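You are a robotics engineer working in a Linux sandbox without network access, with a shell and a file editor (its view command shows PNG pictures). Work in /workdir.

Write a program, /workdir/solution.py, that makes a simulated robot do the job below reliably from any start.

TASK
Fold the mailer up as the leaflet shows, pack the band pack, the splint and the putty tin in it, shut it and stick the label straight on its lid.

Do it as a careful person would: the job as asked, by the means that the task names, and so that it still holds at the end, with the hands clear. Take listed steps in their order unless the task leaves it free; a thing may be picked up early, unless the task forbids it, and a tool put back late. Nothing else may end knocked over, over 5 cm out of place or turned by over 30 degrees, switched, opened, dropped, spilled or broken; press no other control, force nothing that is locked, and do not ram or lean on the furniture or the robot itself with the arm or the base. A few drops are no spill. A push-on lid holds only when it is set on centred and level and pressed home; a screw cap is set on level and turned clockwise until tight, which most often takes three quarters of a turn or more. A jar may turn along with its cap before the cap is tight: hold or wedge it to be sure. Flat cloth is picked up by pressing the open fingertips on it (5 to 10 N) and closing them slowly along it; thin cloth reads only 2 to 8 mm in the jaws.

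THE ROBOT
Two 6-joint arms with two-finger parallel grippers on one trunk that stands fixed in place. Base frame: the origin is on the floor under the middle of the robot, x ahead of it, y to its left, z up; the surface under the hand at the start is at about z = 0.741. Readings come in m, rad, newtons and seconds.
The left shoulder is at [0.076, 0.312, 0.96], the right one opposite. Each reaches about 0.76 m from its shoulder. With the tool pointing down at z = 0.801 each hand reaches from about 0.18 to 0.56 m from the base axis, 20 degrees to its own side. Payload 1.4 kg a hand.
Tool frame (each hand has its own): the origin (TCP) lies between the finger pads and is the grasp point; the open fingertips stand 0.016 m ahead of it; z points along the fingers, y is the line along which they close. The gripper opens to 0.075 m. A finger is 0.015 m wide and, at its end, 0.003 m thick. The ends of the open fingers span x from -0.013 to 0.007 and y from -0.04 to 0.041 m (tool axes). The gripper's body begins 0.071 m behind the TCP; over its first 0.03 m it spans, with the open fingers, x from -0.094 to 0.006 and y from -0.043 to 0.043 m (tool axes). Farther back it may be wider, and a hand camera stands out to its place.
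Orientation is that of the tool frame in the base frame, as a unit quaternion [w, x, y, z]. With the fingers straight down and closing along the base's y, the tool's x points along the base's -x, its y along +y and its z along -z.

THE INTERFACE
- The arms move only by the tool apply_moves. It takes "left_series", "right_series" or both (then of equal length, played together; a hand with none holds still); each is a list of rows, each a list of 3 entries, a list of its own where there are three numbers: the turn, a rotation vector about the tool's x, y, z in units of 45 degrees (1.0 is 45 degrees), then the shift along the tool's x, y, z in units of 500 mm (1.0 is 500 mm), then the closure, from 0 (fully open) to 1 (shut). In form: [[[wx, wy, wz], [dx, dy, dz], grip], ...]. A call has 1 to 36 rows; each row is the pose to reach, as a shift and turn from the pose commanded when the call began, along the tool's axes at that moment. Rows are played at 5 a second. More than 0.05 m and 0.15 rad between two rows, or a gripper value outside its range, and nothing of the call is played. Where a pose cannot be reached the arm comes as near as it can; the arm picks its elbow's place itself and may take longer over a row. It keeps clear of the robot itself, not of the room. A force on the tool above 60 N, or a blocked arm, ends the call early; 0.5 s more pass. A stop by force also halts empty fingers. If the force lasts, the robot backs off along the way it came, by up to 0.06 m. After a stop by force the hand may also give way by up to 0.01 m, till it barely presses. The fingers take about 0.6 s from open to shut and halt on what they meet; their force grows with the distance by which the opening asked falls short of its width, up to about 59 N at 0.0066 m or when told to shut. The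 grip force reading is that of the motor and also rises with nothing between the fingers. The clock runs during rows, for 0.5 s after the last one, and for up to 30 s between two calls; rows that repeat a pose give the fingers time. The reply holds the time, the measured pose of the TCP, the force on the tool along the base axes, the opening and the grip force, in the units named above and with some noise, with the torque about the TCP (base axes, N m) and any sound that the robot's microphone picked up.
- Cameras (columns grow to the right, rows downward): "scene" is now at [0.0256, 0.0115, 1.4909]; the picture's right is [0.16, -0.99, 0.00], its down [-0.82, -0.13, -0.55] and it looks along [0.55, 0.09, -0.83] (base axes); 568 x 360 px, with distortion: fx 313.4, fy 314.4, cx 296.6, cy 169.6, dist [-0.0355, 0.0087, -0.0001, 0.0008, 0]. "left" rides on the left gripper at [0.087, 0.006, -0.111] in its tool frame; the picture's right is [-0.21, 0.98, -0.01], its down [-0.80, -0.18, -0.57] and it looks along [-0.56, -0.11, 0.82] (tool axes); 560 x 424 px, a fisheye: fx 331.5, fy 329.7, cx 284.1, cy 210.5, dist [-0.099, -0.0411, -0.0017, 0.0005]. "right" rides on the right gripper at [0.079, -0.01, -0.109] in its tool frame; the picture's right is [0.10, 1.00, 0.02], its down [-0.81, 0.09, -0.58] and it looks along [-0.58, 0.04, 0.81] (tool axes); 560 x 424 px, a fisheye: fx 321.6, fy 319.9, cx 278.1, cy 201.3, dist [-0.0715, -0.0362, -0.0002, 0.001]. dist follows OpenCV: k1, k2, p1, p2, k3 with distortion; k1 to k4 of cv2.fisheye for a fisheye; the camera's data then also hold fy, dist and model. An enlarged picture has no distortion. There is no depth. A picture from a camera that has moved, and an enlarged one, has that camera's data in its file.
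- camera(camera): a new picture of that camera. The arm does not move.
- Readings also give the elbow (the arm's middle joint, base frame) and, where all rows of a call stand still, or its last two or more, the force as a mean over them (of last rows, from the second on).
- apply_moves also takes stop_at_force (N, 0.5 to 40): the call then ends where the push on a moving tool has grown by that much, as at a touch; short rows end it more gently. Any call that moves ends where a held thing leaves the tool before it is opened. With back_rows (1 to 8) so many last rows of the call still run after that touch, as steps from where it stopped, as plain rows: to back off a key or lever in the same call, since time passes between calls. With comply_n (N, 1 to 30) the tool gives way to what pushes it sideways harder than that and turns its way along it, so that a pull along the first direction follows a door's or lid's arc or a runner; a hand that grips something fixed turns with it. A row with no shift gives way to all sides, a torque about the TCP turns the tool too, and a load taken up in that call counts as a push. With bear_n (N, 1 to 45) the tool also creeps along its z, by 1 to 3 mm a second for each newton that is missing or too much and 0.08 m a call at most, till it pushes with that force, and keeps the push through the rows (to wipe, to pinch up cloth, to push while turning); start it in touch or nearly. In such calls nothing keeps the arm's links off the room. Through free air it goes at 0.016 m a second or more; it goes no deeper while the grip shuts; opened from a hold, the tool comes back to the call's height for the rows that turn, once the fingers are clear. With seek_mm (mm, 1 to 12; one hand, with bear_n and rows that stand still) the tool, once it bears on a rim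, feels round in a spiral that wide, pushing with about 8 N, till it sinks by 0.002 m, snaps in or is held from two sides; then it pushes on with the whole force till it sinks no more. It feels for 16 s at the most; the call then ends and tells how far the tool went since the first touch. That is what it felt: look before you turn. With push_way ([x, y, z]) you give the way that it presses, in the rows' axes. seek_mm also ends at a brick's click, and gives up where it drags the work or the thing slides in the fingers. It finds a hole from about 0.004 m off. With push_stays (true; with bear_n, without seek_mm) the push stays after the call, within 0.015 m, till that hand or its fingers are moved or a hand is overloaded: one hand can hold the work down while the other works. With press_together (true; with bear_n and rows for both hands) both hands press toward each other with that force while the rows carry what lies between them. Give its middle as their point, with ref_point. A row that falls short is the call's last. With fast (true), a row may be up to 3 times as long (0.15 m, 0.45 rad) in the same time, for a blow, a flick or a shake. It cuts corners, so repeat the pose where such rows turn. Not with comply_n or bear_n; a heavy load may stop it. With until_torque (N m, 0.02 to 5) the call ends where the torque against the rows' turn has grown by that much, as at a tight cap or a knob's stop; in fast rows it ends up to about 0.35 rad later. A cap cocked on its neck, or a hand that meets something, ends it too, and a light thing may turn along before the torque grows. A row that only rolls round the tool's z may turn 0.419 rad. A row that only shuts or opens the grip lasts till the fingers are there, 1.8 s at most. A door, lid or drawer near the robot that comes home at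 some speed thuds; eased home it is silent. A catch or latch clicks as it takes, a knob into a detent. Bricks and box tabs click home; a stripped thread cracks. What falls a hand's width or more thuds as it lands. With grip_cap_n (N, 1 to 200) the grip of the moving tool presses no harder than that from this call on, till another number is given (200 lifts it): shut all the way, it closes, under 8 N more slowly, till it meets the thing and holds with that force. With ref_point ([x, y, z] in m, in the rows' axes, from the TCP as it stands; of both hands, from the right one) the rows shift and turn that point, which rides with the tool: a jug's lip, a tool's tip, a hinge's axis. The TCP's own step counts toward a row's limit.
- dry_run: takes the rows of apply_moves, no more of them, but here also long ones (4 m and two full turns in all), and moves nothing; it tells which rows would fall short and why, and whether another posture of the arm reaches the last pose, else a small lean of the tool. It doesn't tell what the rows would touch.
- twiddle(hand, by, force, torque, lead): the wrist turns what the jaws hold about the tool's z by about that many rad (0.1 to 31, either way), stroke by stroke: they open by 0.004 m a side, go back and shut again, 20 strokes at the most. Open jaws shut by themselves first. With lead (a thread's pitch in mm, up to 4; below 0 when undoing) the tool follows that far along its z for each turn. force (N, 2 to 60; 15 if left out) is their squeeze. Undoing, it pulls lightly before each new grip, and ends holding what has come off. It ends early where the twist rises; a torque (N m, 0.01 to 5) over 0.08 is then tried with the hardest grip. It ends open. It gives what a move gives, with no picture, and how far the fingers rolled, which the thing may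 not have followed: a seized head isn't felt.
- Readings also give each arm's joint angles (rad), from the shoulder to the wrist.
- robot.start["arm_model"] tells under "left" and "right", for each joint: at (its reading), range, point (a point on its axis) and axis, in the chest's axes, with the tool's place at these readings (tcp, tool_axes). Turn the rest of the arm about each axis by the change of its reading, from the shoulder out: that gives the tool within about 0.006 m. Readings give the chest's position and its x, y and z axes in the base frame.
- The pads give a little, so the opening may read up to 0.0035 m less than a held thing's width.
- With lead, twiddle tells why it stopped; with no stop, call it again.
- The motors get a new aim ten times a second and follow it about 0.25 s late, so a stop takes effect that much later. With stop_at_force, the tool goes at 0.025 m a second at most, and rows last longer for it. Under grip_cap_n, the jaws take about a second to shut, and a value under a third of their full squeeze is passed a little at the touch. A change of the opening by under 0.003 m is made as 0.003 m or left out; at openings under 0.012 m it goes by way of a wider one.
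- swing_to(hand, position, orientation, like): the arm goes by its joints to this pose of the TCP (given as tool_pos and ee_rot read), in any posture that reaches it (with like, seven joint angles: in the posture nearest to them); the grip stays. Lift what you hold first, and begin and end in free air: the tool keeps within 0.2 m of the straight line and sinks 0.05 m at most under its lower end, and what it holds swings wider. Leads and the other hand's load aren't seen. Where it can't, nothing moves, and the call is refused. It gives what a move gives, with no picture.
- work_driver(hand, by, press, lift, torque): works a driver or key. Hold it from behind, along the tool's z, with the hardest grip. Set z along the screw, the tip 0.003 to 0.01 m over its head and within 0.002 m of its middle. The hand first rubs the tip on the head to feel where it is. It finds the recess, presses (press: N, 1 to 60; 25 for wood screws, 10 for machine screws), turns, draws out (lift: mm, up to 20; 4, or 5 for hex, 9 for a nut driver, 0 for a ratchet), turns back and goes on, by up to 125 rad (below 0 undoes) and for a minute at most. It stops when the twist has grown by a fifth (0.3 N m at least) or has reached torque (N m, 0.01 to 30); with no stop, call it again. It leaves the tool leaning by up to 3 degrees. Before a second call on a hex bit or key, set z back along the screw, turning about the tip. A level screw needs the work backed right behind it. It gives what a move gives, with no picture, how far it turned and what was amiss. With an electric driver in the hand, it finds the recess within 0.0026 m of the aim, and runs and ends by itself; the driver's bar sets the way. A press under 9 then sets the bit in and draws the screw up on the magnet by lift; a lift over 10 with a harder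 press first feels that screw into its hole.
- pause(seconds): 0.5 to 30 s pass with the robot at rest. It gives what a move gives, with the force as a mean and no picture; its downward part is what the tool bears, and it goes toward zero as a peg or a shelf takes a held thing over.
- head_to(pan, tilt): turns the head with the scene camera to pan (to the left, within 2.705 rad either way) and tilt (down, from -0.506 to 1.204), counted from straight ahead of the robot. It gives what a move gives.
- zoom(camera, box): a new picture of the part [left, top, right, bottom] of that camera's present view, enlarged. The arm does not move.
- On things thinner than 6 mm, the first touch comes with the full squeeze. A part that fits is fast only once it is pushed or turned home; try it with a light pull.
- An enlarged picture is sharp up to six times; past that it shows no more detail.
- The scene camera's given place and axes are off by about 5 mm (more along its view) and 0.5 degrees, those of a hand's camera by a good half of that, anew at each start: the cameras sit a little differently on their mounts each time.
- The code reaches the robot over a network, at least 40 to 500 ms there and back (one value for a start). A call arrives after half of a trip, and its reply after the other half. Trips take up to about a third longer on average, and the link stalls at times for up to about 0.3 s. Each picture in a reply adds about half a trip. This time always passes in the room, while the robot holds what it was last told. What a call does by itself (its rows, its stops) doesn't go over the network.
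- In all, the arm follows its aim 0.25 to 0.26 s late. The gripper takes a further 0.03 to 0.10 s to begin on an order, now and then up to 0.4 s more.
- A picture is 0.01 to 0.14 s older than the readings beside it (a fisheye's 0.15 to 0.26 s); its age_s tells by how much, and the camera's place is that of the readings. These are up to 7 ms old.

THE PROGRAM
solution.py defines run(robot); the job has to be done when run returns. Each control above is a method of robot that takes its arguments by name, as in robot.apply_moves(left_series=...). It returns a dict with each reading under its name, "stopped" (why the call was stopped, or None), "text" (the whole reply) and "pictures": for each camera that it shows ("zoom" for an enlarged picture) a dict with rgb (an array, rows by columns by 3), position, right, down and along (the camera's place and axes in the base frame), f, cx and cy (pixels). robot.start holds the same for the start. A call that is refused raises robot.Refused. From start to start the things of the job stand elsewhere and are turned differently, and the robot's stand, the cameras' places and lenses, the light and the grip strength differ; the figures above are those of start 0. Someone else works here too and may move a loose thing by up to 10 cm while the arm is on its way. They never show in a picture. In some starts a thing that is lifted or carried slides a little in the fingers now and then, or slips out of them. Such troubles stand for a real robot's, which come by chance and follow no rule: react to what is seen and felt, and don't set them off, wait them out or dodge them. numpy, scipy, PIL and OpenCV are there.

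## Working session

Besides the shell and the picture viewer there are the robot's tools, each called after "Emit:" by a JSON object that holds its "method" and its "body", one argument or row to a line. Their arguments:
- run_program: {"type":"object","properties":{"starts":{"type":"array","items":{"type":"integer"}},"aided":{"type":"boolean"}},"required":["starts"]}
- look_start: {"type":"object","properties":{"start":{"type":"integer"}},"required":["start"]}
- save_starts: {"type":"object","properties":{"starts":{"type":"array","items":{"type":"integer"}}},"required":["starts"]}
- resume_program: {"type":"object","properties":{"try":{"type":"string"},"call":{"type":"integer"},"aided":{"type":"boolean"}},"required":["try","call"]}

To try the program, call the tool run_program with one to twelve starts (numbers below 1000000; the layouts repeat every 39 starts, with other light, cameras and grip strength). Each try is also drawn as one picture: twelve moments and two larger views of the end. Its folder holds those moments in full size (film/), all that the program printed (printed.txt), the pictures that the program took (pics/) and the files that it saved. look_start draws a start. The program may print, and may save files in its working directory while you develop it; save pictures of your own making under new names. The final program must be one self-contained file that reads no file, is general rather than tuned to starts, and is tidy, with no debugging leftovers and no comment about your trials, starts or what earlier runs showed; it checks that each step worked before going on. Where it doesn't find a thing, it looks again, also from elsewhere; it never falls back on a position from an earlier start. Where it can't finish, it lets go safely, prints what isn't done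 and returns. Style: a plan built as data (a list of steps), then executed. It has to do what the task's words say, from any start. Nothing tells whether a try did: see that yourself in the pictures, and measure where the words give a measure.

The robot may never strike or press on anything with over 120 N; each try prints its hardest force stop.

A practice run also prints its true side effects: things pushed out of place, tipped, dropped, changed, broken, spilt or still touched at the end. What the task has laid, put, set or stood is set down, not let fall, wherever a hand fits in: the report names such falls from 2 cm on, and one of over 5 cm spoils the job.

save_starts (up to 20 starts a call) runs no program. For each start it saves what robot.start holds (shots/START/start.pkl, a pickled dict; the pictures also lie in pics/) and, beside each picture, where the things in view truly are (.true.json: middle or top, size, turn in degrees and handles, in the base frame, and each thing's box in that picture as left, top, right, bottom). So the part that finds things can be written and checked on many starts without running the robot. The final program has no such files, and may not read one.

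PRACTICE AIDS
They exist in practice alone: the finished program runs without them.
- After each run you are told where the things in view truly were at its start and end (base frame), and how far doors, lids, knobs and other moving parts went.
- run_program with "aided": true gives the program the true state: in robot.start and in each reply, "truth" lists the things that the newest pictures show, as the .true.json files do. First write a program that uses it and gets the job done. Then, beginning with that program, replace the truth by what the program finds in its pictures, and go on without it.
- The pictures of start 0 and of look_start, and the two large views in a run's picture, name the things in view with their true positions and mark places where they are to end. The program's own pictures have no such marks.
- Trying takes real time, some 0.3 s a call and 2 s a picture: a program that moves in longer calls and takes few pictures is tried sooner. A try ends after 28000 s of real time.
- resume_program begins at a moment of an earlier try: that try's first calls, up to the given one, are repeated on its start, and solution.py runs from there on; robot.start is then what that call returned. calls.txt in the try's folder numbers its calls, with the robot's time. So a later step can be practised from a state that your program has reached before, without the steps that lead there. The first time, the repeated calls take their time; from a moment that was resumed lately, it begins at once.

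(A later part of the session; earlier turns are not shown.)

Emit:
{"method": "resume_program", "body": {
  "try": "120_start51",
  "call": 79,
  "aided": true
}}

```text
start 51: the program ran to its end; ended at 1178 s after 525 calls; force stops 0; side effects: kit box on the floor; picture: runs/130_start51/film.png
truly, at the start (base frame, m): mailer middle [0.45, 0.119, 0.736], turned -84.0 degrees; band pack middle [0.473, -0.23, 0.743], turned -16.0 degrees; mailer inside top [0.454, 0.119, 0.737], turned -84.0 degrees; splint middle [0.573, 0.466, 0.744], turned 74.0 degrees; putty tin middle [0.482, 0.424, 0.743], turned 27.0 degrees; label middle [0.66, -0.149, 0.809], turned -109.0 degrees; mailer right front ear middle [0.372, -0.017, 0.736], turned to -0.0 degrees (shut 90.0, open 0.0); mailer right inner wall middle [0.472, -0.084, 0.736], turned to 0.0 degrees (shut 90.0, open 0.0); mailer right wall top middle [0.468, -0.05, 0.736], turned to 0.0 degrees (shut 90.0, open 0.0); mailer right outer wall middle [0.464, -0.015, 0.736], turned to 0.0 degrees (shut 90.0, open 0.0); mailer front wall middle [0.358, 0.109, 0.736], turned to 0.0 degrees (shut 90.0, open 0.0); mailer right back ear middle [0.555, 0.002, 0.736], turned to 0.0 degrees (shut 90.0, open 0.0); mailer back wall middle [0.543, 0.129, 0.736], turned to -0.0 degrees (shut 90.0, open 0.0); mailer left front ear middle [0.346, 0.236, 0.736], turned to -0.0 degrees (shut 90.0, open 0.0); mailer left inner wall middle [0.429, 0.322, 0.736], turned to 0.0 degrees (shut 90.0, open 0.0); mailer right lid wing middle [0.647, 0.024, 0.736], turned to 0.0 degrees (shut 90.0, open 0.0)
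truly, at the end (base frame, m): mailer middle [0.168, 0.294, 0.037], turned -165.0 degrees; band pack middle [0.412, -0.358, 0.743], turned 0.0 degrees; mailer inside top [0.167, 0.298, 0.035], turned -165.0 degrees; splint middle [0.573, 0.466, 0.744], turned 74.0 degrees; putty tin middle [0.482, 0.424, 0.743], turned 27.0 degrees; label middle [0.66, -0.149, 0.809], turned -109.0 degrees
truly, parts that move: mailer right front ear turns from 90 (shut) to 0 (open) degrees: -0 at the start, -0 to 1.3 on the way, 1.3 at the end; mailer right inner wall turns from 90 (shut) to 0 (open) degrees: 0 at the start, 0 to 0 on the way, 0 at the end; mailer right wall top turns from 90 (shut) to 0 (open) degrees: 0 at the start, 0 to 0 on the way, 0 at the end; mailer right outer wall turns from 90 (shut) to 0 (open) degrees: 0 at the start, -0.1 to 0.3 on the way, -0.1 at the end; mailer front wall turns from 90 (shut) to 0 (open) degrees: 0 at the start, -11 to 0.8 on the way, -2.8 at the end; mailer right back ear turns from 90 (shut) to 0 (open) degrees: 0 at the start, 0 to 0.2 on the way, 0.2 at the end; mailer back wall turns from 90 (shut) to 0 (open) degrees: -0 at the start, -1.7 to 10.5 on the way, -1 at the end; mailer left front ear turns from 90 (shut) to 0 (open) degrees: -0 at the start, -0 to -0 on the way, 0 at the end
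```

```bash
cd /workdir; cut -c1-190 runs/130_*/log.txt
```

```text
STEP [131s #87] prise up an ear (0) cpu 1
   [152s] 10/10 lag[-1 1 -1]: l tip[-106 92 47] z[2 1 -9] F[-5 0 1] o75 r tip[39 80 -3] z[-2 3 -8] F[2 -0 19] o0  Lbe=40
  SEEN [168s] [453 117 737] -84 err[3 -1] -0.2 c[95] 0s | Lbe=17
STEP [168s #100] raise the ear as a handle (0) cpu 3
   [187s] 6/6 lag[0 2 2]: l tip[-89 85 60] z[6 1 -7] F[-1 1 -1] o68 r tip[42 80 -5] z[-2 3 -8] F[-0 0 19] o0  Lbe=69
  SEEN [204s] [451 116 737] -84 err[3 -1] -0.5 c[95] 0s | Lbe=37
STEP [204s #113] crease the front wall (0) cpu 4
  DRAG 5 to [382 55 737] -90, got to [382 55 737] -90
  SEEN [225s] [385 53 737] -90 err[3 -2] 0.4 c[96] 0s | Lbe=37
   MOVED mailer [248s] [-23 0 51] 2 
   MOVED mailer [257s] [15 0 -48] -1 
   MOVED mailer [260s] [-2 0 16] 0 pinch>let_go
   MOVED mailer [264s] [3 0 -20] 0 step_back>travel>let_go
  SEEN [269s] [378 54 737] -88 err[4 -1] -0.2 c[96] 0s | Lbe=34
STEP [269s #142] crease the front wall (1) cpu 8
   MOVED mailer [280s] [-41 -1 39] 6 crease_wall>hold>bear_down
   MOVED mailer [283s] [-228 159 -509] 259 pinch>clamp>travel>follow
   >> [283s]  heard: thud pinch>clamp>travel>follow
   MOVED mailer [285s] [47 65 -209] -343 pinch>clamp
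   >> [285s]  heard: thud crease_wall>pinch>clamp
  SEEN [322s] [378 54 737] -88 err[226 -225] 77.8 c[40] 1s | F=14 Lbe=34
STEP [322s #168] crease the back wall (0) cpu 12
  SEEN [379s] [378 54 737] -88 err[226 -225] 77.8 c[40] 2s | F=14 B=14 Lbe=34
STEP [379s #198] lift the front wall (0) cpu 16
   [404s] 10/10 lag[-2 -8 1]: l tip[-30 -3 44] z[0 5 -8] F[-0 -1 2] o40 r tip[20 21 -3] z[-5 -2 -7] F[2 -1 20] o0  
  SEEN [441s] [378 54 737] -88 err[226 -226] 77.8 c[59] 3s | F=80 B=14 Lbe=34
STEP [441s #226] lift the lid (0) cpu 22
   [468s] 11/11 lag[-2 10 2]: l tip[-76 -38 120] z[8 -0 -4] F[-1 3 -1] o75 r tip[60 -11 0] z[-7 2 -6] F[3 -2 22] o0  
  SEEN [501s] [378 54 737] -88 err[225 -227] 77.8 c[] 0s | F=80 B=50 lid=8 Lbe=34
STEP [501s #253] stand the back wall up (0) cpu 26
   [526s] 6/6 lag[7 4 13]: l tip[-32 -8 17] z[5 -3 -7] F[1 4 -1] o0 r tip[138 -21 -0] z[-5 2 -8] F[2 0 13] o0  
  SEEN [562s] [378 54 737] -88 err[225 -227] 77.8 c[41] 2s | F=80 B=92 Lbe=34
STEP [562s #281] stand the front wall up (0) cpu 31
   [586s] 10/10 lag[4 8 15]: l tip[-36 -11 17] z[0 6 -7] F[-3 -2 1] o40 r tip[124 17 -2] z[-5 2 -8] F[0 -0 18] o0  
  SEEN [622s] [378 54 737] -88 err[225 -228] 77.8 c[41] 2s | F=95 B=92 Lbe=34
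STEP [622s #309] turn in the left back ear (0) cpu 37
   [646s] 7/7 lag[-1 -4 -4]: l tip[-65 34 14] z[5 5 -5] F[-0 0 2] o0 r tip[33 -11 2] z[0 5 -8] F[-0 -0 15] o0  
  SEEN [673s] [378 54 737] -88 err[225 -229] 77.8 c[] 0s | F=95 B=92 Lbe=75
STEP [673s #334] turn in the left front ear (0) cpu 41
   MOVED mailer [687s] [15 11 -20] 1 fold_ear>hold>travel>follow
   [699s] 7/7 lag[-3 10 -0]: l tip[-67 -36 8] z[5 -0 -7] F[-1 -2 2] o0 r tip[32 -5 2] z[0 5 -7] F[0 -2 14] o0  
  SEEN [726s] [378 54 737] -88 err[210 -240] 76.8 c[] 0s | F=95 B=92 Lfe=75 Lbe=75
STEP [726s #359] turn in the right back ear (0) cpu 45
   [751s] 7/7 lag[2 -6 -8]: r tip[64 36 17] z[-5 5 -5] F[0 2 3] o0 l tip[-35 -9 3] z[-0 5 -8] F[-1 -1 16] o0  
  SEEN [782s] [378 54 737] -88 err[210 -240] 76.8 c[40] 3s | F=95 B=92 Lfe=75 Lbe=75 Rbe=75
STEP [782s #385] turn in the right front ear (0) cpu 51
   [807s] 7/7 lag[4 8 1]: r tip[67 -31 7] z[-5 2 -7] F[0 -2 1] o0 l tip[-35 -7 3] z[2 5 -8] F[0 -2 14] o0  
  SEEN [839s] [378 54 737] -88 err[210 -240] 76.8 c[56] 4s | F=95 B=92 Lfe=75 Lbe=75 Rfe=75 Rbe=75
STEP [839s #411] crease the left side (0) cpu 59
  CARRY band pack [475 -231 737] 163 to [416 -360 737] -180
  SEEN [885s] [378 54 737] -88 err[210 -240] 76.8 c[57] 3s | F=95 B=92 Lfe=75 Lbe=75 Rfe=75 Rbe=75
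PRINT Could not crease the left side: the mailer is not to be seen @bring_to>find_mailer>search.
  SEEN [902s] [378 54 737] -88 err[210 -240] 76.8 c[41] 4s | F=95 B=92 Lfe=75 Lbe=75 Rfe=75 Rbe=75
STEP [902s #456] crease the left side (1) cpu 68
  ITEM band pack [413 -358 737] 0 err[1 0] 0.1 size[82 49 19] [83 49 18] tilt 0 in [412 23 0] 88
  DRAG 2 to [410 40 737] -90, got to [410 40 737] -90
  SEEN [937s] [410 40 737] -90 err[242 -254] 75.0 c[] 0s | F=95 B=92 Lfe=75 Lbe=75 Rfe=75 Rbe=75
PRINT Could not crease the left side: the mailer is not to be seen @bring_to>find_mailer>search.
  SEEN [949s] [410 40 737] -90 err[242 -254] 75.0 c[] 0s | F=95 B=92 Lfe=75 Lbe=75 Rfe=75 Rbe=75
STEP [949s #492] crease the left side (2) cpu 69
  SEEN [1010s] [410 40 737] -90 err[242 -254] 75.0 c[41] 5s | F=95 B=92 Lfe=75 Lbe=75 Lo=14 Rfe=75 Rbe=75
STEP [1010s #521] raise the left side (0) cpu 77
   [1034s] 8/8 lag[0 7 8]: l tip[-53 -7 97] z[5 6 -5] F[0 -0 2] o51 r tip[32 -11 0] z[-2 4 -8] F[0 -2 20] o0  
  SEEN [1065s] [410 40 737] -90 err[242 -254] 75.0 c[] 0s | F=95 B=92 Lfe=75 Lbe=75 Lo=46 Li=36 Rfe=75 Rbe=75
STEP [1065s #548] crease the right side (0) cpu 79
  SEEN [1123s] [410 40 737] -90 err[242 -254] 75.0 c[] 0s | F=95 B=92 Lfe=75 Lbe=75 Lo=46 Li=36 Rfe=75 Rbe=75 Ro=14
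STEP [1123s #577] raise the right side (0) cpu 81
   [1147s] 8/8 lag[-3 8 10]: r tip[55 -8 95] z[-5 6 -5] F[1 0 -0] o51 l tip[-32 -10 1] z[2 4 -8] F[-0 -1 19] o0  
  SEEN [1177s] [410 40 737] -90 err[242 -254] 75.0 c[] 0s | F=95 B=92 Lfe=75 Lbe=75 Lo=46 Li=36 Rfe=75 Rbe=75 Ro=46 Ri=36
END [1177s #604] real 1388 cpu 84
LEFT []
```

```bash
cd /workdir && python3 - <<'E'
import sys,pickle;sys.path.insert(0,'tools')
from ed import *
sub('work.py','''        hand = OTHER[strokes[0].hand]
        like =''','''        hand = OTHER[strokes[0].hand]
        spots = [spot for spot in spots if self.inland(apply(self.mailer, np.array([*spot, 0]) * MM)) > 0.022]
        if not spots:
            raise Trouble("the mailer has no table under it where it is to be held down")
        like =''')
sub('slide.py','''    costs += 20 * np.maximum(0, 0.09 - bench.inland(stations).min(1))
''','''    costs += 20 * np.maximum(0, 0.09 - bench.inland(stations).min(1))
    grasp = frames.reshape(-1, 4, 4) @ by_handle("left", handle_of(bench), bench.angles).poses[3]
    tips, wrist = np.moveaxis(apply(grasp, np.array([TIP, -0.2 * EZ]))[..., 0].reshape(len(frames), -1, 2), 2, 0)
    costs += 10 * (np.maximum(0, tips - 0.55) + np.maximum(0, 0.245 - wrist)).mean(1)
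''','''    for round_ in range(14):
''','''    if bench.angles != bench.seen:
        find_mailer(bench)
    for round_ in range(14):
''')
sub('exp/dev.py','''    before=dict(TRUTH);take_truth(r);NOW[1]+=1
''','''    before=dict(TRUTH);take_truth(r);NOW[1]+=1
    if any(TRUTH[n]['centre'][2]<.6 for n in ('mailer',*ITEMS) if n in TRUTH) and not FELL: FELL.append(1);raise RuntimeError('fell')
''','NOW=[0,0]','NOW=[0,0];FELL=[];UNTIL=[]','''    t=time.time()
    try: return old(b,plan)''','''    t=time.time()
    if UNTIL: plan=plan[:[s.what for s in plan].index(UNTIL[0])]
    try: return old(b,plan)''')
E,_=pickle.load(open('tools/edges.pkl','rb'));print({k:(round(v[0]*1e3),round(v[1],2)) for k,v in E.items()})
E
echo 'UNTIL.append("lift the front wall")' > exp/u1.py; echo 'UNTIL.append("lock the left side")' > exp/u2.py; sh b.sh u1 && sh f.sh 13 27 31 12 6 3 36 23 10 25 && sh fs.sh 13 27 31 12 6 3 36 23 10 25; grep -h DRAG tmp/f{13,27,31}/log.txt
```

```text
{0: (305, np.float64(-0.1)), 1: (248, np.float64(0.03)), 2: (269, np.float64(-0.01)), 3: (254, np.float64(0.0)), 4: (236, np.float64(-0.09)), 5: (182, np.float64(-0.01)), 6: (266, np.float64(0.05)), 7: (227, np.float64(0.07)), 8: (191, np.float64(-0.03)), 9: (230, np.float64(-0.06)), 10: (275, np.float64(0.1)), 11: (242, np.float64(0.09)), 12: (290, np.float64(-0.09)), 13: (212, np.float64(-0.06)), 14: (197, np.float64(-0.04)), 15: (179, np.float64(0.0)), 16: (200, np.float64(0.0)), 17: (224, np.float64(-0.09)), 18: (182, np.float64(0.01)), 19: (182, np.float64(-0.01)), 20: (215, np.float64(0.04)), 21: (263, np.float64(0.01)), 22: (308, np.float64(-0.02)), 23: (194, np.float64(-0.01)), 24: (269, np.float64(-0.1)), 25: (305, np.float64(-0.12)), 26: (281, np.float64(-0.01)), 27: (197, np.float64(0.0)), 28: (239, np.float64(0.0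)), 29: (200, np.float64(0.05)), 30: (227, np.float64(-0.04)), 31: (230, np.float64(-0.02)), 32: (263, np.float64(-0.08)), 33: (272, np.float64(0.06)), 34: (311, np.float64(0.03)), 35: (260, np.float64(0.11)), 36: (185, np.float64(-0.05)), 37: (203, np.float64(-0.01)), 38: (200, np.float64(-0.02))}
13: s0 d2 c0 [247s 13  Done.|
27: s0 d2 c1 [277s 14  Done.|
31: s0 d1 c1 [178s 13  crease the front wall: no hand can draw the mailer by its left back ear @bring_to>drag>plan_dragging.|
12: s0 d1 c0 [231s 9 crease-frontwall:5  Done.|
6: s0 d1 c0 [230s 10  Done.|
3: s0 d1 c0 [228s 11 crease-frontwall:4  Done.|
36: s0 d1 c1 [249s 10  Done.|
23: s0 d1 c0 [224s 9  Done.|
10: s0 d1 c2 [267s 11  Done.|
25: s0 d1 c1 [246s 9 crease-frontwall:4  Done.|
  DRAG 12 to [382 100 743] -90, got to [390 53 743] -28
  DRAG 6 to [382 100 743] -90, got to [382 100 743] -90
  DRAG 12 to [382 40 745] -98, got to [365 44 745] -50
  DRAG 7 to [382 40 745] -98, got to [382 40 745] -98
  DRAG 13 to [395 40 739] -90, got to [441 65 739] 160
```

```bash
cd /workdir && python3 - <<'E'
import sys,pickle;sys.path.insert(0,'tools')
from ed import *
cut('slide.py','    turn = wrap(end[2] - start[2])','    legs = np.linalg.norm(np.diff(stations, axis=1)','''    turns = [turn for turn in wrap(end[2] - start[2]) + np.array([0, -2, 2]) * math.pi if abs(turn) < 1.5 * math.pi]
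    vias = [start[:2], end[:2], *GRID[75:145:7, 160:280:8, :2].reshape(-1, 2)]
    stations = np.array([[start, (*via, start[2] + a * turn), (*via, start[2] + b * turn), (*end[:2], start[2] + turn)]
                         for turn in turns for via in vias for a, b in ((1, 1), (0, 1), (0.5, 0.5), (0, 0))])
''')
E
sh b.sh u2 && sh f.sh 31 1 2 4 5 7 8 9 11 14 15 16 17 18 19 20 21 22 && sh fs.sh 31 1 2 4 5 7 8 9 11 14 15 16 17 18 19 20 21 22; grep -h DRAG tmp/f31/log.txt
```

```text
31: s0 d1 c1 [178s 13  crease the front wall: no hand can draw the mailer by its left back ear @bring_to>drag>plan_dragging.|
1: s0 d3 c2 [712s 52 stand-backwall:1  Done.|
2: s0 d3 c2 [730s 52 crease-leftside:1 stand-backwall:1  Done.|
4: s0 d4 c3 [753s 53 stand-backwall:12  Done.|
5: s0 d5 c1 [739s 56 lift-lid(0):3 crease-leftside:6 stand-backwall:8  Done.|
7: s0 d3 c1 [700s 50 stand-backwall:1  Done.|
8: s0 d3 c2 [717s 52 crease-leftside:1 stand-backwall:2  Done.|
9: s0 d3 c2 [714s 49 stand-backwall:3  Done.|
11: s0 d4 c2 [750s 50 stand-backwall:2  Done.|
14: s0 d3 c2 [716s 55 stand-backwall:1  Done.|
15: s0 d3 c2 [715s 52 stand-backwall:1  Done.|
16: s0 d3 c2 [736s 50 stand-backwall:1  Done.|
17: s0 d3 c1 [697s 45 stand-backwall:1  Done.|
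18: s0 d7 c1 [786s 56 lift-lid(0):6 crease-leftside:174 stand-backwall:10 lift-lid(1):6 lift-lid(2):3 lift-lid(3):1  lift the lid: there is no place for the mailer where the hands have room @bring_to>best_place.|crease the left side: there is no place for the mailer where the hands have room @bring_to>best_place.|
19: s0 d3 c0 [681s 45 stand-backwall:1  Done.|
20: s0 d3 c2 [712s 48 crease-frontwall:4 crease-leftside:1  Done.|
21: s0 d3 c1 [696s 43 crease-leftside:1  Done.|
22: s0 d3 c2 [721s 44 crease-frontwall:5 crease-leftside:1 stand-backwall:4  Done.|
  DRAG 13 to [395 40 739] -90, got to [441 65 739] 160
```

```bash
cd /workdir && for n in 1 4; do grep -E "STEP|DRAG|not at" tmp/f$n/log.txt | grep -B1 -E "DRAG|not at" | grep -v '^--' | cut -c1-100 | head -14; done; grep -E "not at" tmp/f18/log.txt | cut -d']' -f2 | cut -d' ' -f3- | sort | uniq -c;  grep -E "DRAG" tmp/f18/log.txt | tail -3; grep -A8 "crease the left side (0)" tmp/f18/log.txt | cut -c1-100
```

```text
STEP [138s #68] crease the front wall (0) cpu 5
  DRAG 4 to [395 40 738] -90, got to [395 40 738] -90
STEP [340s #159] stand the back wall up (0) cpu 19
   not at [395 40 738] -90 left hand has no room at stop 2 of its stroke 
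  DRAG 3 to [382 -5 738] -90, got to [382 -5 738] -90
STEP [555s #228] crease the left side (0) cpu 43
  DRAG 3 to [410 40 738] -90, got to [410 40 738] -90
STEP [140s #68] crease the front wall (0) cpu 4
  DRAG 3 to [358 130 733] -98, got to [358 130 733] -98
STEP [284s #135] lift the lid (0) cpu 11
  DRAG 3 to [346 115 733] -94, got to [346 115 733] -94
STEP [359s #170] stand the back wall up (0) cpu 17
   not at [389 100 733] -86 left hand has no room at stop 2 of its stroke 
   not at [346 115 733] -94 left hand has no room at stop 2 of its stroke 
   not at [376 100 733] -94 left hand has no room at stop 2 of its stroke 
   not at [401 115 733] -94 left hand has no room at stop 2 of its stroke 
   not at [408 100 733] -82 left hand has no room at stop 2 of its stroke 
   not at [370 85 733] -82 left hand has no room at stop 2 of its stroke 
   not at [346 115 733] -94 left hand has no room at stop 2 of its stroke 
   not at [389 100 733] -86 left hand has no room at stop 2 of its stroke 
   not at [376 100 733] -94 left hand has no room at stop 2 of its stroke 
     13 left hand has no reach at stop 0 of its stroke 
      3 left hand has no room at stop 0 of its stroke 
      2 left hand has no room at stop 1 of its stroke 
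      8 left hand has no room at stop 2 of its stroke 
     11 right hand has no reach at stop 2 of its stroke 
    109 right hand has no reach at stop 3 of its stroke 
     54 right hand has no reach at stop 4 of its stroke 
  DRAG 6 to [331 31 747] -105, got to [331 31 747] -105
  DRAG 6 to [391 130 747] -94, got to [391 130 747] -94
  DRAG 2 to [391 160 747] -98, got to [391 160 747] -98
STEP [565s #222] crease the left side (0) cpu 40
   not at [383 130 747] -90 right hand has no reach at stop 4 of its stroke 
   not at [410 145 747] -90 right hand has no reach at stop 3 of its stroke 
   not at [404 130 747] -98 right hand has no reach at stop 3 of its stroke 
   not at [379 115 747] -98 right hand has no reach at stop 4 of its stroke 
   not at [429 145 747] -94 right hand has no reach at stop 3 of its stroke 
   not at [391 145 747] -82 right hand has no reach at stop 3 of its stroke 
   not at [422 130 747] -102 right hand has no reach at stop 3 of its stroke 
   not at [416 160 747] -82 right hand has no reach at stop 3 of its stroke 
```

```bash
cd /workdir && python3 tools/mont.py tmp/m.png 3 0.8 shots/18/pics/000_scene.png shots/5/pics/000_scene.png shots/31/pics/000_scene.png; sed -n 1,30p tools/fsn.py
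```

```text
import sys;sys.path.insert(0,'tools')
from top import *
from solution import *
from builtins import print
def fsnap(st,what,k=0):
    L=[l for l in open(f'/workdir/tmp/f{st}/log.txt') if l.startswith('STEP')];i=[j for j,l in enumerate(L) if what in l][k]
    s=pickle.load(open(f'/workdir/tmp/f{st}/snaps.pkl','rb'))[i];b=bench(st);vars(b).update(s['bench']);b.items={n:Item(**i) for n,i in b.items.items()};return b
if __name__=='__main__':
  S.log=lambda *a:'why z' in str(a[0]) and print(*a)
  for st,what,act in ((13,'stand the back',raise_back),(23,'stand the back',raise_back),(36,'stand the back',raise_back),(12,'tuck',fold_tuck)):
    b=fsnap(st,what,-1 if st==12 else 0);print(st,pstr(b.mailer))
    try: act(b,0)
    except Trouble as e: print(e)
```

View /workdir/tmp/m.png

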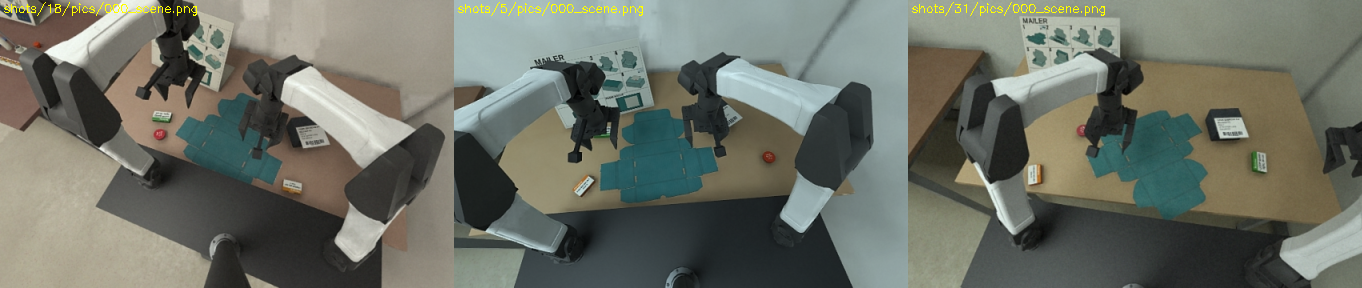

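```bash
cd /workdir && python3 - <<'E'
import sys,pickle;sys.path.insert(0,'tools')
from ed import *
cut('slide.py','    grasp = frames.reshape','    costs += sum(0.1 * (distances','''    costs += 2 * (1 - within_reach(bench, frames[:, 1::2]).mean(1))
''')
sub('slide.py','def way_to(','''def within_reach(bench, frames):
    """Whether a hand could hold the mailer's handle at these poses, with its wrist clear of the trunk."""
    found = np.zeros(frames.shape[:-2], bool)
    for hand in HANDS:
        for grasp in by_handle(hand, handle_of(bench), bench.angles).poses[3::7]:
            T = frames @ grasp
            found |= (solve_arm(hand, T)[1] > 0.1) & (T[..., 0, 3] - 0.2 * T[..., 0, 2] > 0.23)
    return found


def way_to(''','''        frames = way_to(bench, best_place(bench, stand, action, 1.2 + 0.1 * round_)) if stand.ahead else [bench.mailer]
''','''        goal = best_place(bench, stand, action, 1.2 + 0.1 * round_) if stand.ahead else bench.mailer
        frames = [goal] if goal is bench.mailer else way_to(bench, goal)
''')
sub('fold.py','(SIDE[hand] * along, -96), (88, 82), 90 + SIDE[hand] * np.arange(-10, 41, 10)','(SIDE[hand] * along, -98), (88, 82), 90 + SIDE[hand] * np.arange(-10, 61, 10)','not angle, 65)','not angle, 40)','np.linspace(46, last, 6)','np.linspace(38 if handle == "front" else 46, last, 6)','(0, 12, 24, 36,','(0, 10, 20, 30,')
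E
sh b.sh u2; cat > tmp/e.py <<'E'
import sys;sys.path.insert(0,'tools');sys.path.insert(0,'.')
from fsn import *
S.log=lambda *a:print(*a)
b=fsnap(1,'stand the back');print(pstr(b.mailer))
try: raise_back(b,0)
except Trouble as e: print(e)
E
python3 tmp/e.py; sh f.sh 31 18 && sh fs.sh 31 18; grep -h DRAG tmp/f31/log.txt
```

```text
[395 40 738] -90
why: reach 752 of 2328
  why z [9 -0 -2] x [0 -9 2] table/trunk 42 other 231 {'lid': 5, 'left wing': -2}
the left hand has no room at stop 2 of its stroke @raise_back>plan>plan_stroke
31: s0 d5 c1 [739s 48 stand-backwall:1  Done.|
18: s0 d5 c1 [747s 48 lift-lid(0):6 stand-backwall:10 lift-lid(1):6 lift-lid(2):3 lift-lid(3):1  lift the lid: there is no place for the mailer where the hands have room @bring_to>best_place.|Done.|
  DRAG 19 to [395 40 739] -90, got to [467 62 739] 29
  DRAG 10 to [395 40 739] -90, got to [412 26 739] -37
  DRAG 5 to [395 40 739] -90, got to [395 40 739] -90
  DRAG 3 to [382 -5 739] -90, got to [382 -5 739] -90
  DRAG 3 to [410 40 739] -90, got to [410 40 739] -90
```

```bash
cd /workdir && python3 - <<'E'
import sys,pickle;sys.path.insert(0,'tools')
from ed import *
sub('fold.py','if angle < 65 else ())','if angle < 80 else ())','shovel_turns((-s, 0.2, 0))','shovel_turns((-s, 0.4, 0), range(-30, 31, 10))','near(2, (-s, 0, 0), 50), -EZ','near(2, (-s, 0, 0), 62), -EZ','near(2, (-s, 0.1, -0.4), 36)','near(2, (-s, 0.1, -0.4), 42)')
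E
grep -n shovel_turns src/*.py | cut -c1-150; sh b.sh u2; sh f.sh 18 5 23 36 38 24 26 28 29 30 32 33 34 35 37 3 && sh fs.sh 18 5 23 36 38 24 26 28 29 30 32 33 34 35 37 3
```

```text
src/fold.py:55:def shovel_turns(way, spread=(-20, -10, 0, 10, 20), slopes=(27, 33)):
src/fold.py:72:    entry = [touch((s * x, 192, low + z), EZ, near(2, (-s, 0, 0), 62), -EZ, shovel_turns((-s, 0.4, 0), range(-30, 31, 10)),
18: s0 d4 c1 [733s 48 lift-lid(0):2  Done.|
5: s0 d2 c1 [691s 50 stand-backwall:1  Done.|
23: s0 d3 c2 [714s 43  Done.|
36: s0 d2 c1 [685s 47  Done.|
38: s0 d4 c2 [739s 44 turn-theright:4  Done.|
24: s0 d1 c1 [652s 42  Done.|
26: s0 d1 c1 [678s 40 crease-frontwall:3  Done.|
28: s0 d1 c1 [656s 41  Done.|
29: s0 d1 c2 [688s 42  Done.|
30: s0 d1 c0 [658s 51  stand the back wall up: the left hand has no free way @begin>travel>route.|Done.|
32: s0 d1 c2 [696s 39  Done.|
33: s0 d1 c1 [662s 40  Done.|
34: s0 d1 c1 [663s 40 crease-frontwall:3  Done.|
35: s0 d1 c3 [701s 45  Done.|
37: s0 d1 c1 [662s 39  Done.|
3: s0 d2 c2 [694s 43 crease-frontwall:4  Done.|
```

```bash
cd /workdir && cut -c1-150 runs/128_start77/log.txt | grep -v MOVED; cat exp/k2.py; grep -n "PALM\|^TIP\|JOINT_STIFF\|JOINT_LAG" src/core.py
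```

```text
  SEEN [896s] [387 55 752] -98 err[-3 5] -0.8 c[94] 2s | F=86 B=87 Lfe=87(!83) Lbe=88 Lo=51 Li=34 Lw=16 Rfe=81 Rbe=85 Ro=43 Ri=28(!33)
 4: tip[-86 19 70] o44 F[-1 -2 4] | 91 59 18 96 96 85 79 tilt 0
 5: tip[-85 20 62] o40 F[-3 -1 5] | 91 65 35 101 98 85 79 tilt 0
 6: tip[-86 21 58] o33 F[-4 -7 8] | 91 60 59 104 97 84 79 tilt 0
 7: tip[-89 23 52] o26 F[-4 -5 8] | 91 56 84 97 94 85 80 tilt 0
 8: tip[-100 28 41] o33 F[4 -4 7] | 89 56 99 89 89 85 80 tilt 0
   >> [924s] stopped in row 1 (left hand): the held thing left the tool; the commanded pose is now the measured one  lock
 9: tip[-102 31 33] o19 F[4 -0 3] | 90 58 116 90 90 85 82 tilt 0
 10: tip[-103 27 20] o15 F[2 -0 6] | 90 58 120 90 90 85 82 tilt 0
 P12 w11: tip[-102 27 19] o12 F[1 1 12] | 90 60 119 90 90 85 82 tilt 0
 P12 w14.5: tip[-102 27 19] o14 F[6 0 8] | 90 61 117 90 90 85 83 tilt 0
 P18 w11: tip[-103 25 18] o12 F[4 1 13] | 90 65 115 90 90 85 83 tilt 0
 P18 w14.5: tip[-103 25 18] o15 F[4 -1 14] | 90 67 110 90 90 85 83 tilt 0
 P23 w11: tip[-104 22 15] o12 F[1 -1 24] | 90 69 110 91 91 85 83 tilt 0
 P23 w14.5: tip[-103 22 15] o15 F[4 0 18] | 90 70 107 90 90 85 83 tilt 0
  SEEN [953s] [389 54 752] -98 err[-3 5] -0.1 c[95] 3s | F=85 B=82 Lfe=88(!83) Lbe=88 Lo=54 Li=106 Lw=19 Rfe=79 Rbe=82 Ro=42 Ri=28(!33)
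  SEEN [974s] [389 54 752] -98 err[-3 5] -0.1 c[95] 2s | F=85 B=85 Lfe=90(!82) Lbe=88 Lo=53 Li=106 Lw=20 Rfe=79 Rbe=83 Ro=41 Ri=27(!33)
 4: tip[-87 12 55] o42 F[-2 0 -1] | 88 41 74 89 89 84 86 tilt 0
 5: tip[-86 11 47] o38 F[-1 -1 2] | 90 47 83 90 90 84 86 tilt 0
 6: tip[-87 12 40] o32 F[-3 -4 5] | 90 52 92 90 90 84 86 tilt 0
 7: tip[-89 13 36] o27 F[-1 -2 4] | 90 54 100 90 90 84 86 tilt 0
 8: tip[-114 15 26] o34 F[2 -1 2] | 90 62 118 90 90 84 86 tilt 0
 9: tip[-109 18 21] o20 F[3 -2 3] | 90 62 117 90 90 84 86 tilt 0
 10: tip[-106 18 16] o16 F[2 -2 8] | 90 79 102 90 90 84 86 tilt 0
   >> [1005s]  heard: click, click lock
 P12 w11: tip[-105 18 16] o12 F[1 -3 14] | 90 81 100 90 90 86 86 tilt 0
  SEEN [1018s] [390 54 752] -98 err[-2 4] -0.1 c[95] 1s | F=87 B=86 Lfe=90 Lbe=86 Lo=90 Li=180 Lw=20 Rfe=79 Rbe=82 Ro=43 Ri=31
 4: tip[86 18 69] o43 F[4 -3 6] | 90 53 24 90 90 87 87 tilt 0
 5: tip[85 19 59] o40 F[2 1 5] | 90 76 25 90 90 88 87 tilt 0
 6: tip[86 20 52] o35 F[4 -1 4] | 90 95 24 90 90 88 87 tilt 0
 7: tip[89 20 49] o26 F[8 -3 9] | 90 100 37 90 90 88 87 tilt 0
 8: tip[102 24 37] o32 F[-0 -2 4] | 90 99 60 90 90 88 87 tilt 0
 9: tip[97 24 35] o20 F[5 -4 14] | 89 98 62 90 90 88 87 tilt 0
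 10: tip[97 24 33] o19 F[5 -8 18] | 90 92 70 90 90 88 87 tilt 0
 P12 w11: tip[99 22 30] o19 F[6 -10 23] | 90 92 70 90 90 88 87 tilt 0
 P12 w14.5: tip[98 22 32] o19 F[4 -11 24] | 90 91 71 90 90 88 87 tilt 0
 P18 w11: tip[101 20 26] o18 F[4 -10 28] | 90 90 72 90 90 88 87 tilt 0
 P18 w14.5: tip[102 20 26] o18 F[0 -10 26] | 90 89 74 90 90 88 87 tilt 0
 P23 w11: tip[101 18 24] o18 F[4 -11 31] | 90 89 74 90 90 88 88 tilt 0
 P23 w14.5: tip[102 18 24] o18 F[3 -11 29] | 90 88 75 90 90 88 88 tilt 0
  SEEN [1069s] [391 54 752] -98 err[-1 4] 0.2 c[96] 1s | F=87 B=87 Lw=19 Rfe=79 Rbe=82 Ro=53 Ri=102
def tell(b,hand,tag):
    s=SIDE[hand];shot(b,(s*80,0,30),.13);F=b.mailer[:3,:3].T@b.arms[hand].force;T=TRUE_ANGLES
    log(f" {tag}: tip{b.tip(hand)} o{b.arms[hand].opening*1e3:.0f} F{F} |",*('%.0f'%T[n]+'?'*(n not in FRESH) for n in (*side_panels(hand),'front','back')),TRUTH['mailer']['tilt'] or '')
def side_angles(hand, outer, rolled):
    top = np.interp(rolled, (0, 68, 117, 150, 180), (0, 45, 65, 70, 66))
    return dict(zip(side_panels(hand), (outer, top, rolled - top)))
def side_rolling(hand, y, angles):
    s, outer, inner = SIDE[hand], f"{hand} outer", f"{hand} inner"
    now = np.array([angles[outer], rolled(angles, hand)])
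    def stop(raised, rolled, off=0):
        then = {**side_angles(hand, raised, rolled), "back": 93}
        places = folded(then)
        high, radius = np.interp(rolled, (90, 130, 170), (50, 34, 23)), np.interp(rolled, (100, 180), (48, 44))
        point = apply(places[inner], np.array([s * (173.1 + radius), y, -off]) * MM) / MM
        span = point - apply(places[outer], np.array([s * (103.2 + high), y, 0]) * MM) / MM
        turns, costs = leaning(s * EX, min(42, math.atan2(span[2], -s * span[0]) / DEG), (0,))
        share = np.clip((raised - now[0]) / (88 - now[0]), 0, 1)
        return touch(point, -places[inner][:3, 2], lambda _: costs, -s * EX, turns, angles=then, speed=0.04,
                     closure=closure_for(min(60, np.linalg.norm(span) + off)), without=side_panels(hand),
                     force=share * np.array([-2.4 * s, 0, np.interp(raised + rolled, (110, 170, 200, 230, 255), (0, -2.5, -2, 0, 3))]))
    upright = 88, max(now[1], 100)
    way = [*np.linspace(now, upright, 4), *np.linspace(upright, (89, 178), 6)[1:]]
    return [stop(*now, 20)] + [stop(*pair) for pair in way]
def lock(b,hand):
    stand_walls(b)
    way_in = side_seating(hand, [(95, 20, 22, 13, 0, 0), (95, 23, 17, 14, 3, 6)])
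    way_out = side_seating(hand, [(95, 23, 19, 18, 1, 0), (82, 20, 30, 44, 0, 0), (78, 12, 100, 70, 0, 0)])
    st = b.plan(hand, side_rolling(hand, 16, b.angles) + way_in + way_out)
    log(*[(inverse(b.mailer)@T)[:3,2]*9 for T in st.poses[:11]])
    b.hold([(-SIDE[hand] * x, y) for x in (25, 45, 60) for y in (0, 25)], st, press=18)
    b.play(b.begin(st)[:2]);b.rig.heard = ""
    for k in range(3,12): b.play(st[k:k+1]);tell(b,hand,f'{k} lag{b.mailer[:3,:3].T@b.short_of(st[:k+1])*1e3}')
    for press in (12,18,23):
      for wide in (11,14.5):
        stop=side_seating(hand,[(95,23,17,wide,4,press)])[0]
        if "click" not in b.rig.heard: b.play(Stroke(hand, [stop], b.mailer @ stop.poses));tell(b,hand,f'P{press} w{wide}')
    b.play(st[-3:]);b.angles.update(side_angles(hand, *((90, 180) if "click" in b.rig.heard else (52, 105))));b.step_back();find_mailer(b)
    if b.angles[hand+' outer']>82: b.achieved.add(hand+' side');return True
def go(b):
    lock(b,'left') or lock(b,'left')
    lock(b,'right')
125:JOINT_STIFFNESS = np.array([80.0, 80, 80, 10, 10, 10])
126:JOINT_LAG = np.array([0.003, 0.007, 0.005, 0.005, 0.006, 0.004])
127:TIP = (-1 * MM, 0, 16 * MM)
128:PALM = (7 * MM, 0, -62 * MM)
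179:    return forward(hand, q + (levers @ np.asarray(force, float)[..., None])[..., 0] / JOINT_STIFFNESS)[0]
```

```bash
cd /workdir && ls runs/128_start77/pics | grep zoom.png | head -8 | tr '\n' ' '; ls runs/129_start77/pics | grep zoom.png | head -8 | tr '\n' ' '; cd runs; python3 ../tools/mont.py ../tmp/m.png 3 0.8 $(ls 128_start77/pics/*zoom.png | sed -n '2p;4p;18p') $(ls 129_start77/pics/*zoom.png | sed -n '2p;3p;5p')
```

```text
458_zoom.png 472_zoom.png 478_zoom.png 480_zoom.png 482_zoom.png 484_zoom.png 486_zoom.png 493_zoom.png 459_zoom.png 473_zoom.png 479_zoom.png 481_zoom.png 483_zoom.png 485_zoom.png 487_zoom.png 489_zoom.png 
```

View /workdir/tmp/m.png

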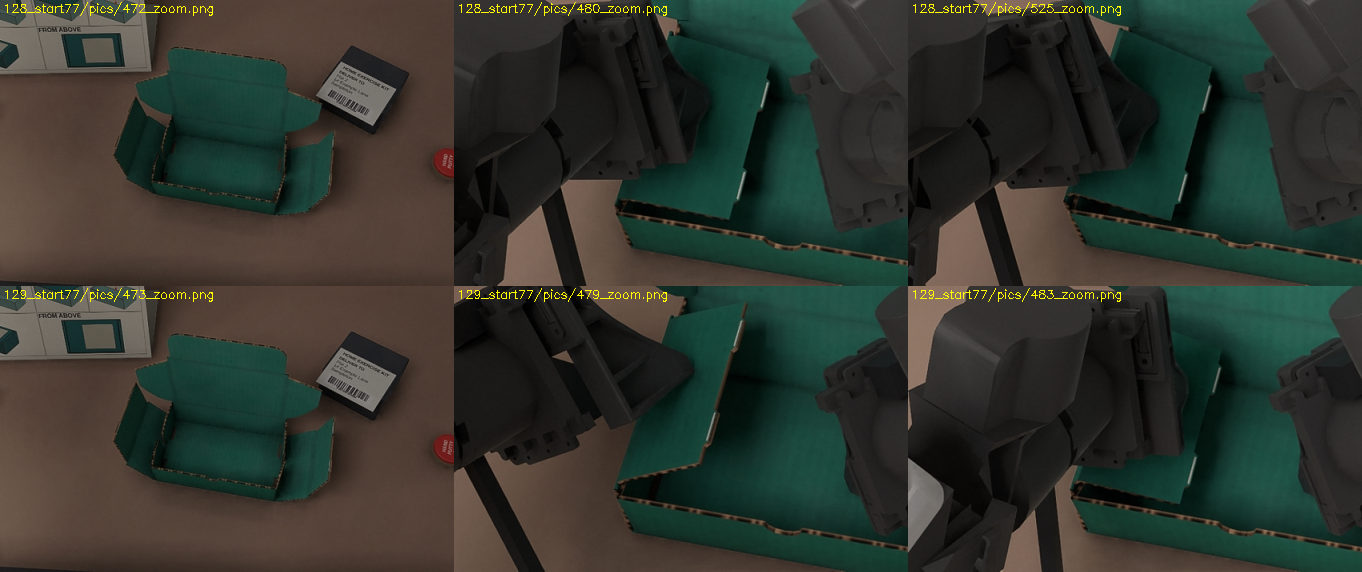

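```bash
cd /workdir && cat > exp/k3.py <<'E'
def tell(b,hand,tag):
    s=SIDE[hand];shot(b,(s*80,0,30),.13);F=b.mailer[:3,:3].T@b.arms[hand].force;T=TRUE_ANGLES
    log(f" {tag}: tip{b.tip(hand)} o{b.arms[hand].opening*1e3:.0f} F{F} |",*('%.0f'%T[n]+'?'*(n not in FRESH) for n in (*side_panels(hand),'front','back')),TRUTH['mailer']['tilt'] or '')
def side_angles(hand, outer, rolled):
    top = np.interp(rolled, (0, 68, 117, 150, 180), (0, 48, 66, 74, 80))
    return dict(zip(side_panels(hand), (outer, top, rolled - top)))
def side_rolling(hand, y, angles):
    s, outer, inner = SIDE[hand], f"{hand} outer", f"{hand} inner"
    now = np.array([angles[outer], rolled(angles, hand)])
    def stop(raised, rolled, off=0):
        then = {**side_angles(hand, raised, rolled), "back": 93}
        places = folded(then)
        high, radius = np.interp(rolled, (100, 150), (48, 26)), np.interp(raised + rolled, (110, 190, 240), (36, 48, 46))
        point = apply(places[inner], np.array([s * (173.1 + radius), y, -off]) * MM) / MM
        span = point - apply(places[outer], np.array([s * (103.2 + high), y, 0]) * MM) / MM
        turns, costs = leaning(s * EX, min(50, math.atan2(span[2], -s * span[0]) / DEG), (0,))
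        share = np.clip((raised - now[0]) / (88 - now[0]), 0, 1)
        return touch(point, -places[inner][:3, 2], lambda _: costs, -s * EX, turns, angles=then, speed=0.04,
                     closure=closure_for(min(66, np.linalg.norm(span) + off)), without=side_panels(hand),
                     force=share * np.array([-s*np.interp(rolled,(100,150),(1.2,2.6)), 0, -np.interp(raised + rolled, (110, 180), (0, 3.2))]))
    upright = 88, max(now[1], 100)
    way = [*np.linspace(now, upright, 4), *np.linspace(upright, (89, 150), 4)[1:]]
    return [stop(*now, 20)] + [stop(*pair) for pair in way]
def seat(b,hand,*station):
    stop=side_seating(hand,[station])[0]
    if "click" not in b.rig.heard: b.play(Stroke(hand, [stop], b.mailer @ stop.poses));tell(b,hand,station)
def lock(b,hand):
    stand_walls(b)
    way_in = side_seating(hand, [(89, 21, 20, 31, -1, 4)])
    way_out = side_seating(hand, [(95, 23, 19, 18, 1, 0), (82, 20, 30, 44, 0, 0), (78, 12, 100, 70, 0, 0)])
    st = b.plan(hand, side_rolling(hand, 16, b.angles) + way_in + way_out)
    log(*[(inverse(b.mailer)@T)[:3,2]*9 for T in st.poses[:9]])
    b.hold([(-SIDE[hand] * x, y) for x in (25, 45, 60) for y in (0, 25)], st, press=18)
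    b.play(b.begin(st)[:2]);b.rig.heard = ""
    for k in range(3,9): b.play(st[k:k+1]);tell(b,hand,f'{k} lag{b.mailer[:3,:3].T@b.short_of(st[:k+1])*1e3}')
    for station in [(95,22,21,19,0,0),(99,23,21,10,0,0),(100,23,21,5,-2,0),(99,23,19,11,0,3),(99,23,17,11,2,8),(99,23,17,11,2,14),(99,23,17,11,2,19),(97,23,17,14.5,4,19),(99,23,17,11,4,24)]: seat(b,hand,*station)
    b.play(st[-3:]);b.angles.update(side_angles(hand, *((90, 180) if "click" in b.rig.heard else (52, 105))));b.step_back();find_mailer(b)
    if b.angles[hand+' outer']>82: b.achieved.add(hand+' side');return True
def go(b):
    straighten_wing(b,0);b.step_back();find_mailer(b)
    lock(b,'left') or lock(b,'left')
    lock(b,'right')
E
sh r.sh 120_start77 405 k3
```

```text
(no output)
```

Emit:
{"method": "resume_program", "body": {
  "try": "120_start77",
  "call": 405,
  "aided": true
}}

```text
start 77: the program ran to its end; ended at 877 s after 8 calls; force stops 0; side effects: none; picture: runs/131_start77/film.png
truly, at the start (base frame, m): mailer middle [0.43, 0.056, 0.749], turned -93.0 degrees; band pack middle [0.501, 0.33, 0.757], turned -116.0 degrees; mailer inside top [0.434, 0.055, 0.751], turned -93.0 degrees; splint middle [0.403, 0.406, 0.757], turned 78.0 degrees; putty tin middle [0.348, -0.229, 0.757], turned 0.0 degrees; label middle [0.521, -0.179, 0.823], turned -122.0 degrees; mailer right front ear middle [0.332, -0.067, 0.749], turned to -0.0 degrees (shut 90.0, open 0.0); mailer front wall middle [0.338, 0.06, 0.749], turned to 0.0 degrees (shut 90.0, open 0.0); mailer right outer wall middle [0.424, -0.079, 0.749], turned to 0.0 degrees (shut 90.0, open 0.0); mailer left front ear middle [0.345, 0.187, 0.749], turned to -0.0 degrees (shut 90.0, open 0.0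); mailer right wall top middle [0.422, -0.114, 0.749], turned to 0.0 degrees (shut 90.0, open 0.0); mailer right inner wall middle [0.42, -0.148, 0.749], turned to 0.0 degrees (shut 90.0, open 0.0); mailer left wall top middle [0.439, 0.225, 0.749], turned to 0.0 degrees (shut 90.0, open 0.0); mailer left outer wall middle [0.437, 0.19, 0.749], turned to 0.0 degrees (shut 90.0, open 0.0); mailer left inner wall middle [0.441, 0.26, 0.749], turned to 0.0 degrees (shut 90.0, open 0.0); mailer right back ear middle [0.516, -0.076, 0.749], turned to 0.0 degrees (shut 90.0, open 0.0)
truly, at the end (base frame, m): mailer middle [0.39, 0.051, 0.749], turned -98.0 degrees; band pack middle [0.327, 0.538, 0.757], turned 180.0 degrees; mailer inside top [0.394, 0.05, 0.751], turned -98.0 degrees; splint middle [0.477, 0.519, 0.757], turned 0.0 degrees; putty tin middle [0.421, -0.345, 0.757], turned -19.0 degrees; label middle [0.521, -0.179, 0.822], turned -122.0 degrees; mailer left inner wall middle [0.41, 0.2, 0.834], turned to 11.4 degrees (shut 90.0, open 0.0); mailer left wall top middle [0.409, 0.195, 0.8], turned to 23.9 degrees (shut 90.0, open 0.0); mailer left front ear middle [0.367, 0.158, 0.781], turned to 82.9 degrees (shut 90.0, open 0.0); mailer left outer wall middle [0.406, 0.174, 0.773], turned to 48.4 degrees (shut 90.0, open 0.0); mailer left lid wing middle [0.492, 0.153, 0.87], turned to 14.1 degrees (shut 90.0, open 0.0); mailer right inner wall middle [0.37, -0.097, 0.835], turned to 12.5 degrees (shut 90.0, open 0.0); mailer left back ear middle [0.446, 0.147, 0.785], turned to 83.6 degrees (shut 90.0, open 0.0); mailer right wall top middle [0.371, -0.093, 0.801], turned to 20.9 degrees (shut 90.0, open 0.0); label feeder middle [0.553, -0.198, 0.785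], turned -122.0 degrees; mailer leaflet middle [0.687, 0.425, 0.88], turned -86.0 degrees
truly, parts that move: mailer right front ear turns from 90 (shut) to 0 (open) degrees: -0 at the start, -0 to -0 on the way, -0 at the end; mailer front wall turns from 90 (shut) to 0 (open) degrees: 0 at the start, 0 to 0 on the way, 0 at the end; mailer right outer wall turns from 90 (shut) to 0 (open) degrees: 0 at the start, 0 to 0 on the way, 0 at the end; mailer left front ear turns from 90 (shut) to 0 (open) degrees: -0 at the start, -0 to 82.9 on the way, 82.9 at the end; mailer right wall top turns from 90 (shut) to 0 (open) degrees: 0 at the start, 0 to 20.9 on the way, 20.9 at the end; mailer right inner wall turns from 90 (shut) to 0 (open) degrees: 0 at the start, 0 to 12.5 on the way, 12.5 at the end; mailer left wall top turns from 90 (shut) to 0 (open) degrees: 0 at the start, 0 to 23.9 on the way, 23.9 at the end; mailer left outer wall turns from 90 (shut) to 0 (open) degrees: 0 at the start, 0 to 48.4 on the way, 48.4 at the end
```

```bash
cd /workdir; cut -c1-160 runs/131_*/log.txt
```

```text
why: reach 0 of 12
Trouble the left hand has no reach at stop 4 of its stroke @straighten_wing>plan>plan_stroke
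```

```bash
cd /workdir && python3 - <<'E'
import sys;sys.path.insert(0,'tools')
from ed import *
sub('exp/k3.py','    straighten_wing(b,0);b.step_back();find_mailer(b)\n','''    bring_to(b,0,OPEN,straighten_wing);straighten_wing(b,0);b.step_back();find_mailer(b)
    bring_to(b,0,TRAY,partial(lock_side,hand='left'));SNAPS.append(pickle.loads(pickle.dumps(snapshot(b))));pickle.dump(SNAPS,open('snaps.pkl','wb'));log('snap',NOW)
''')
E
sh r.sh 120_start77 405 k3
```

```text
(no output)
```

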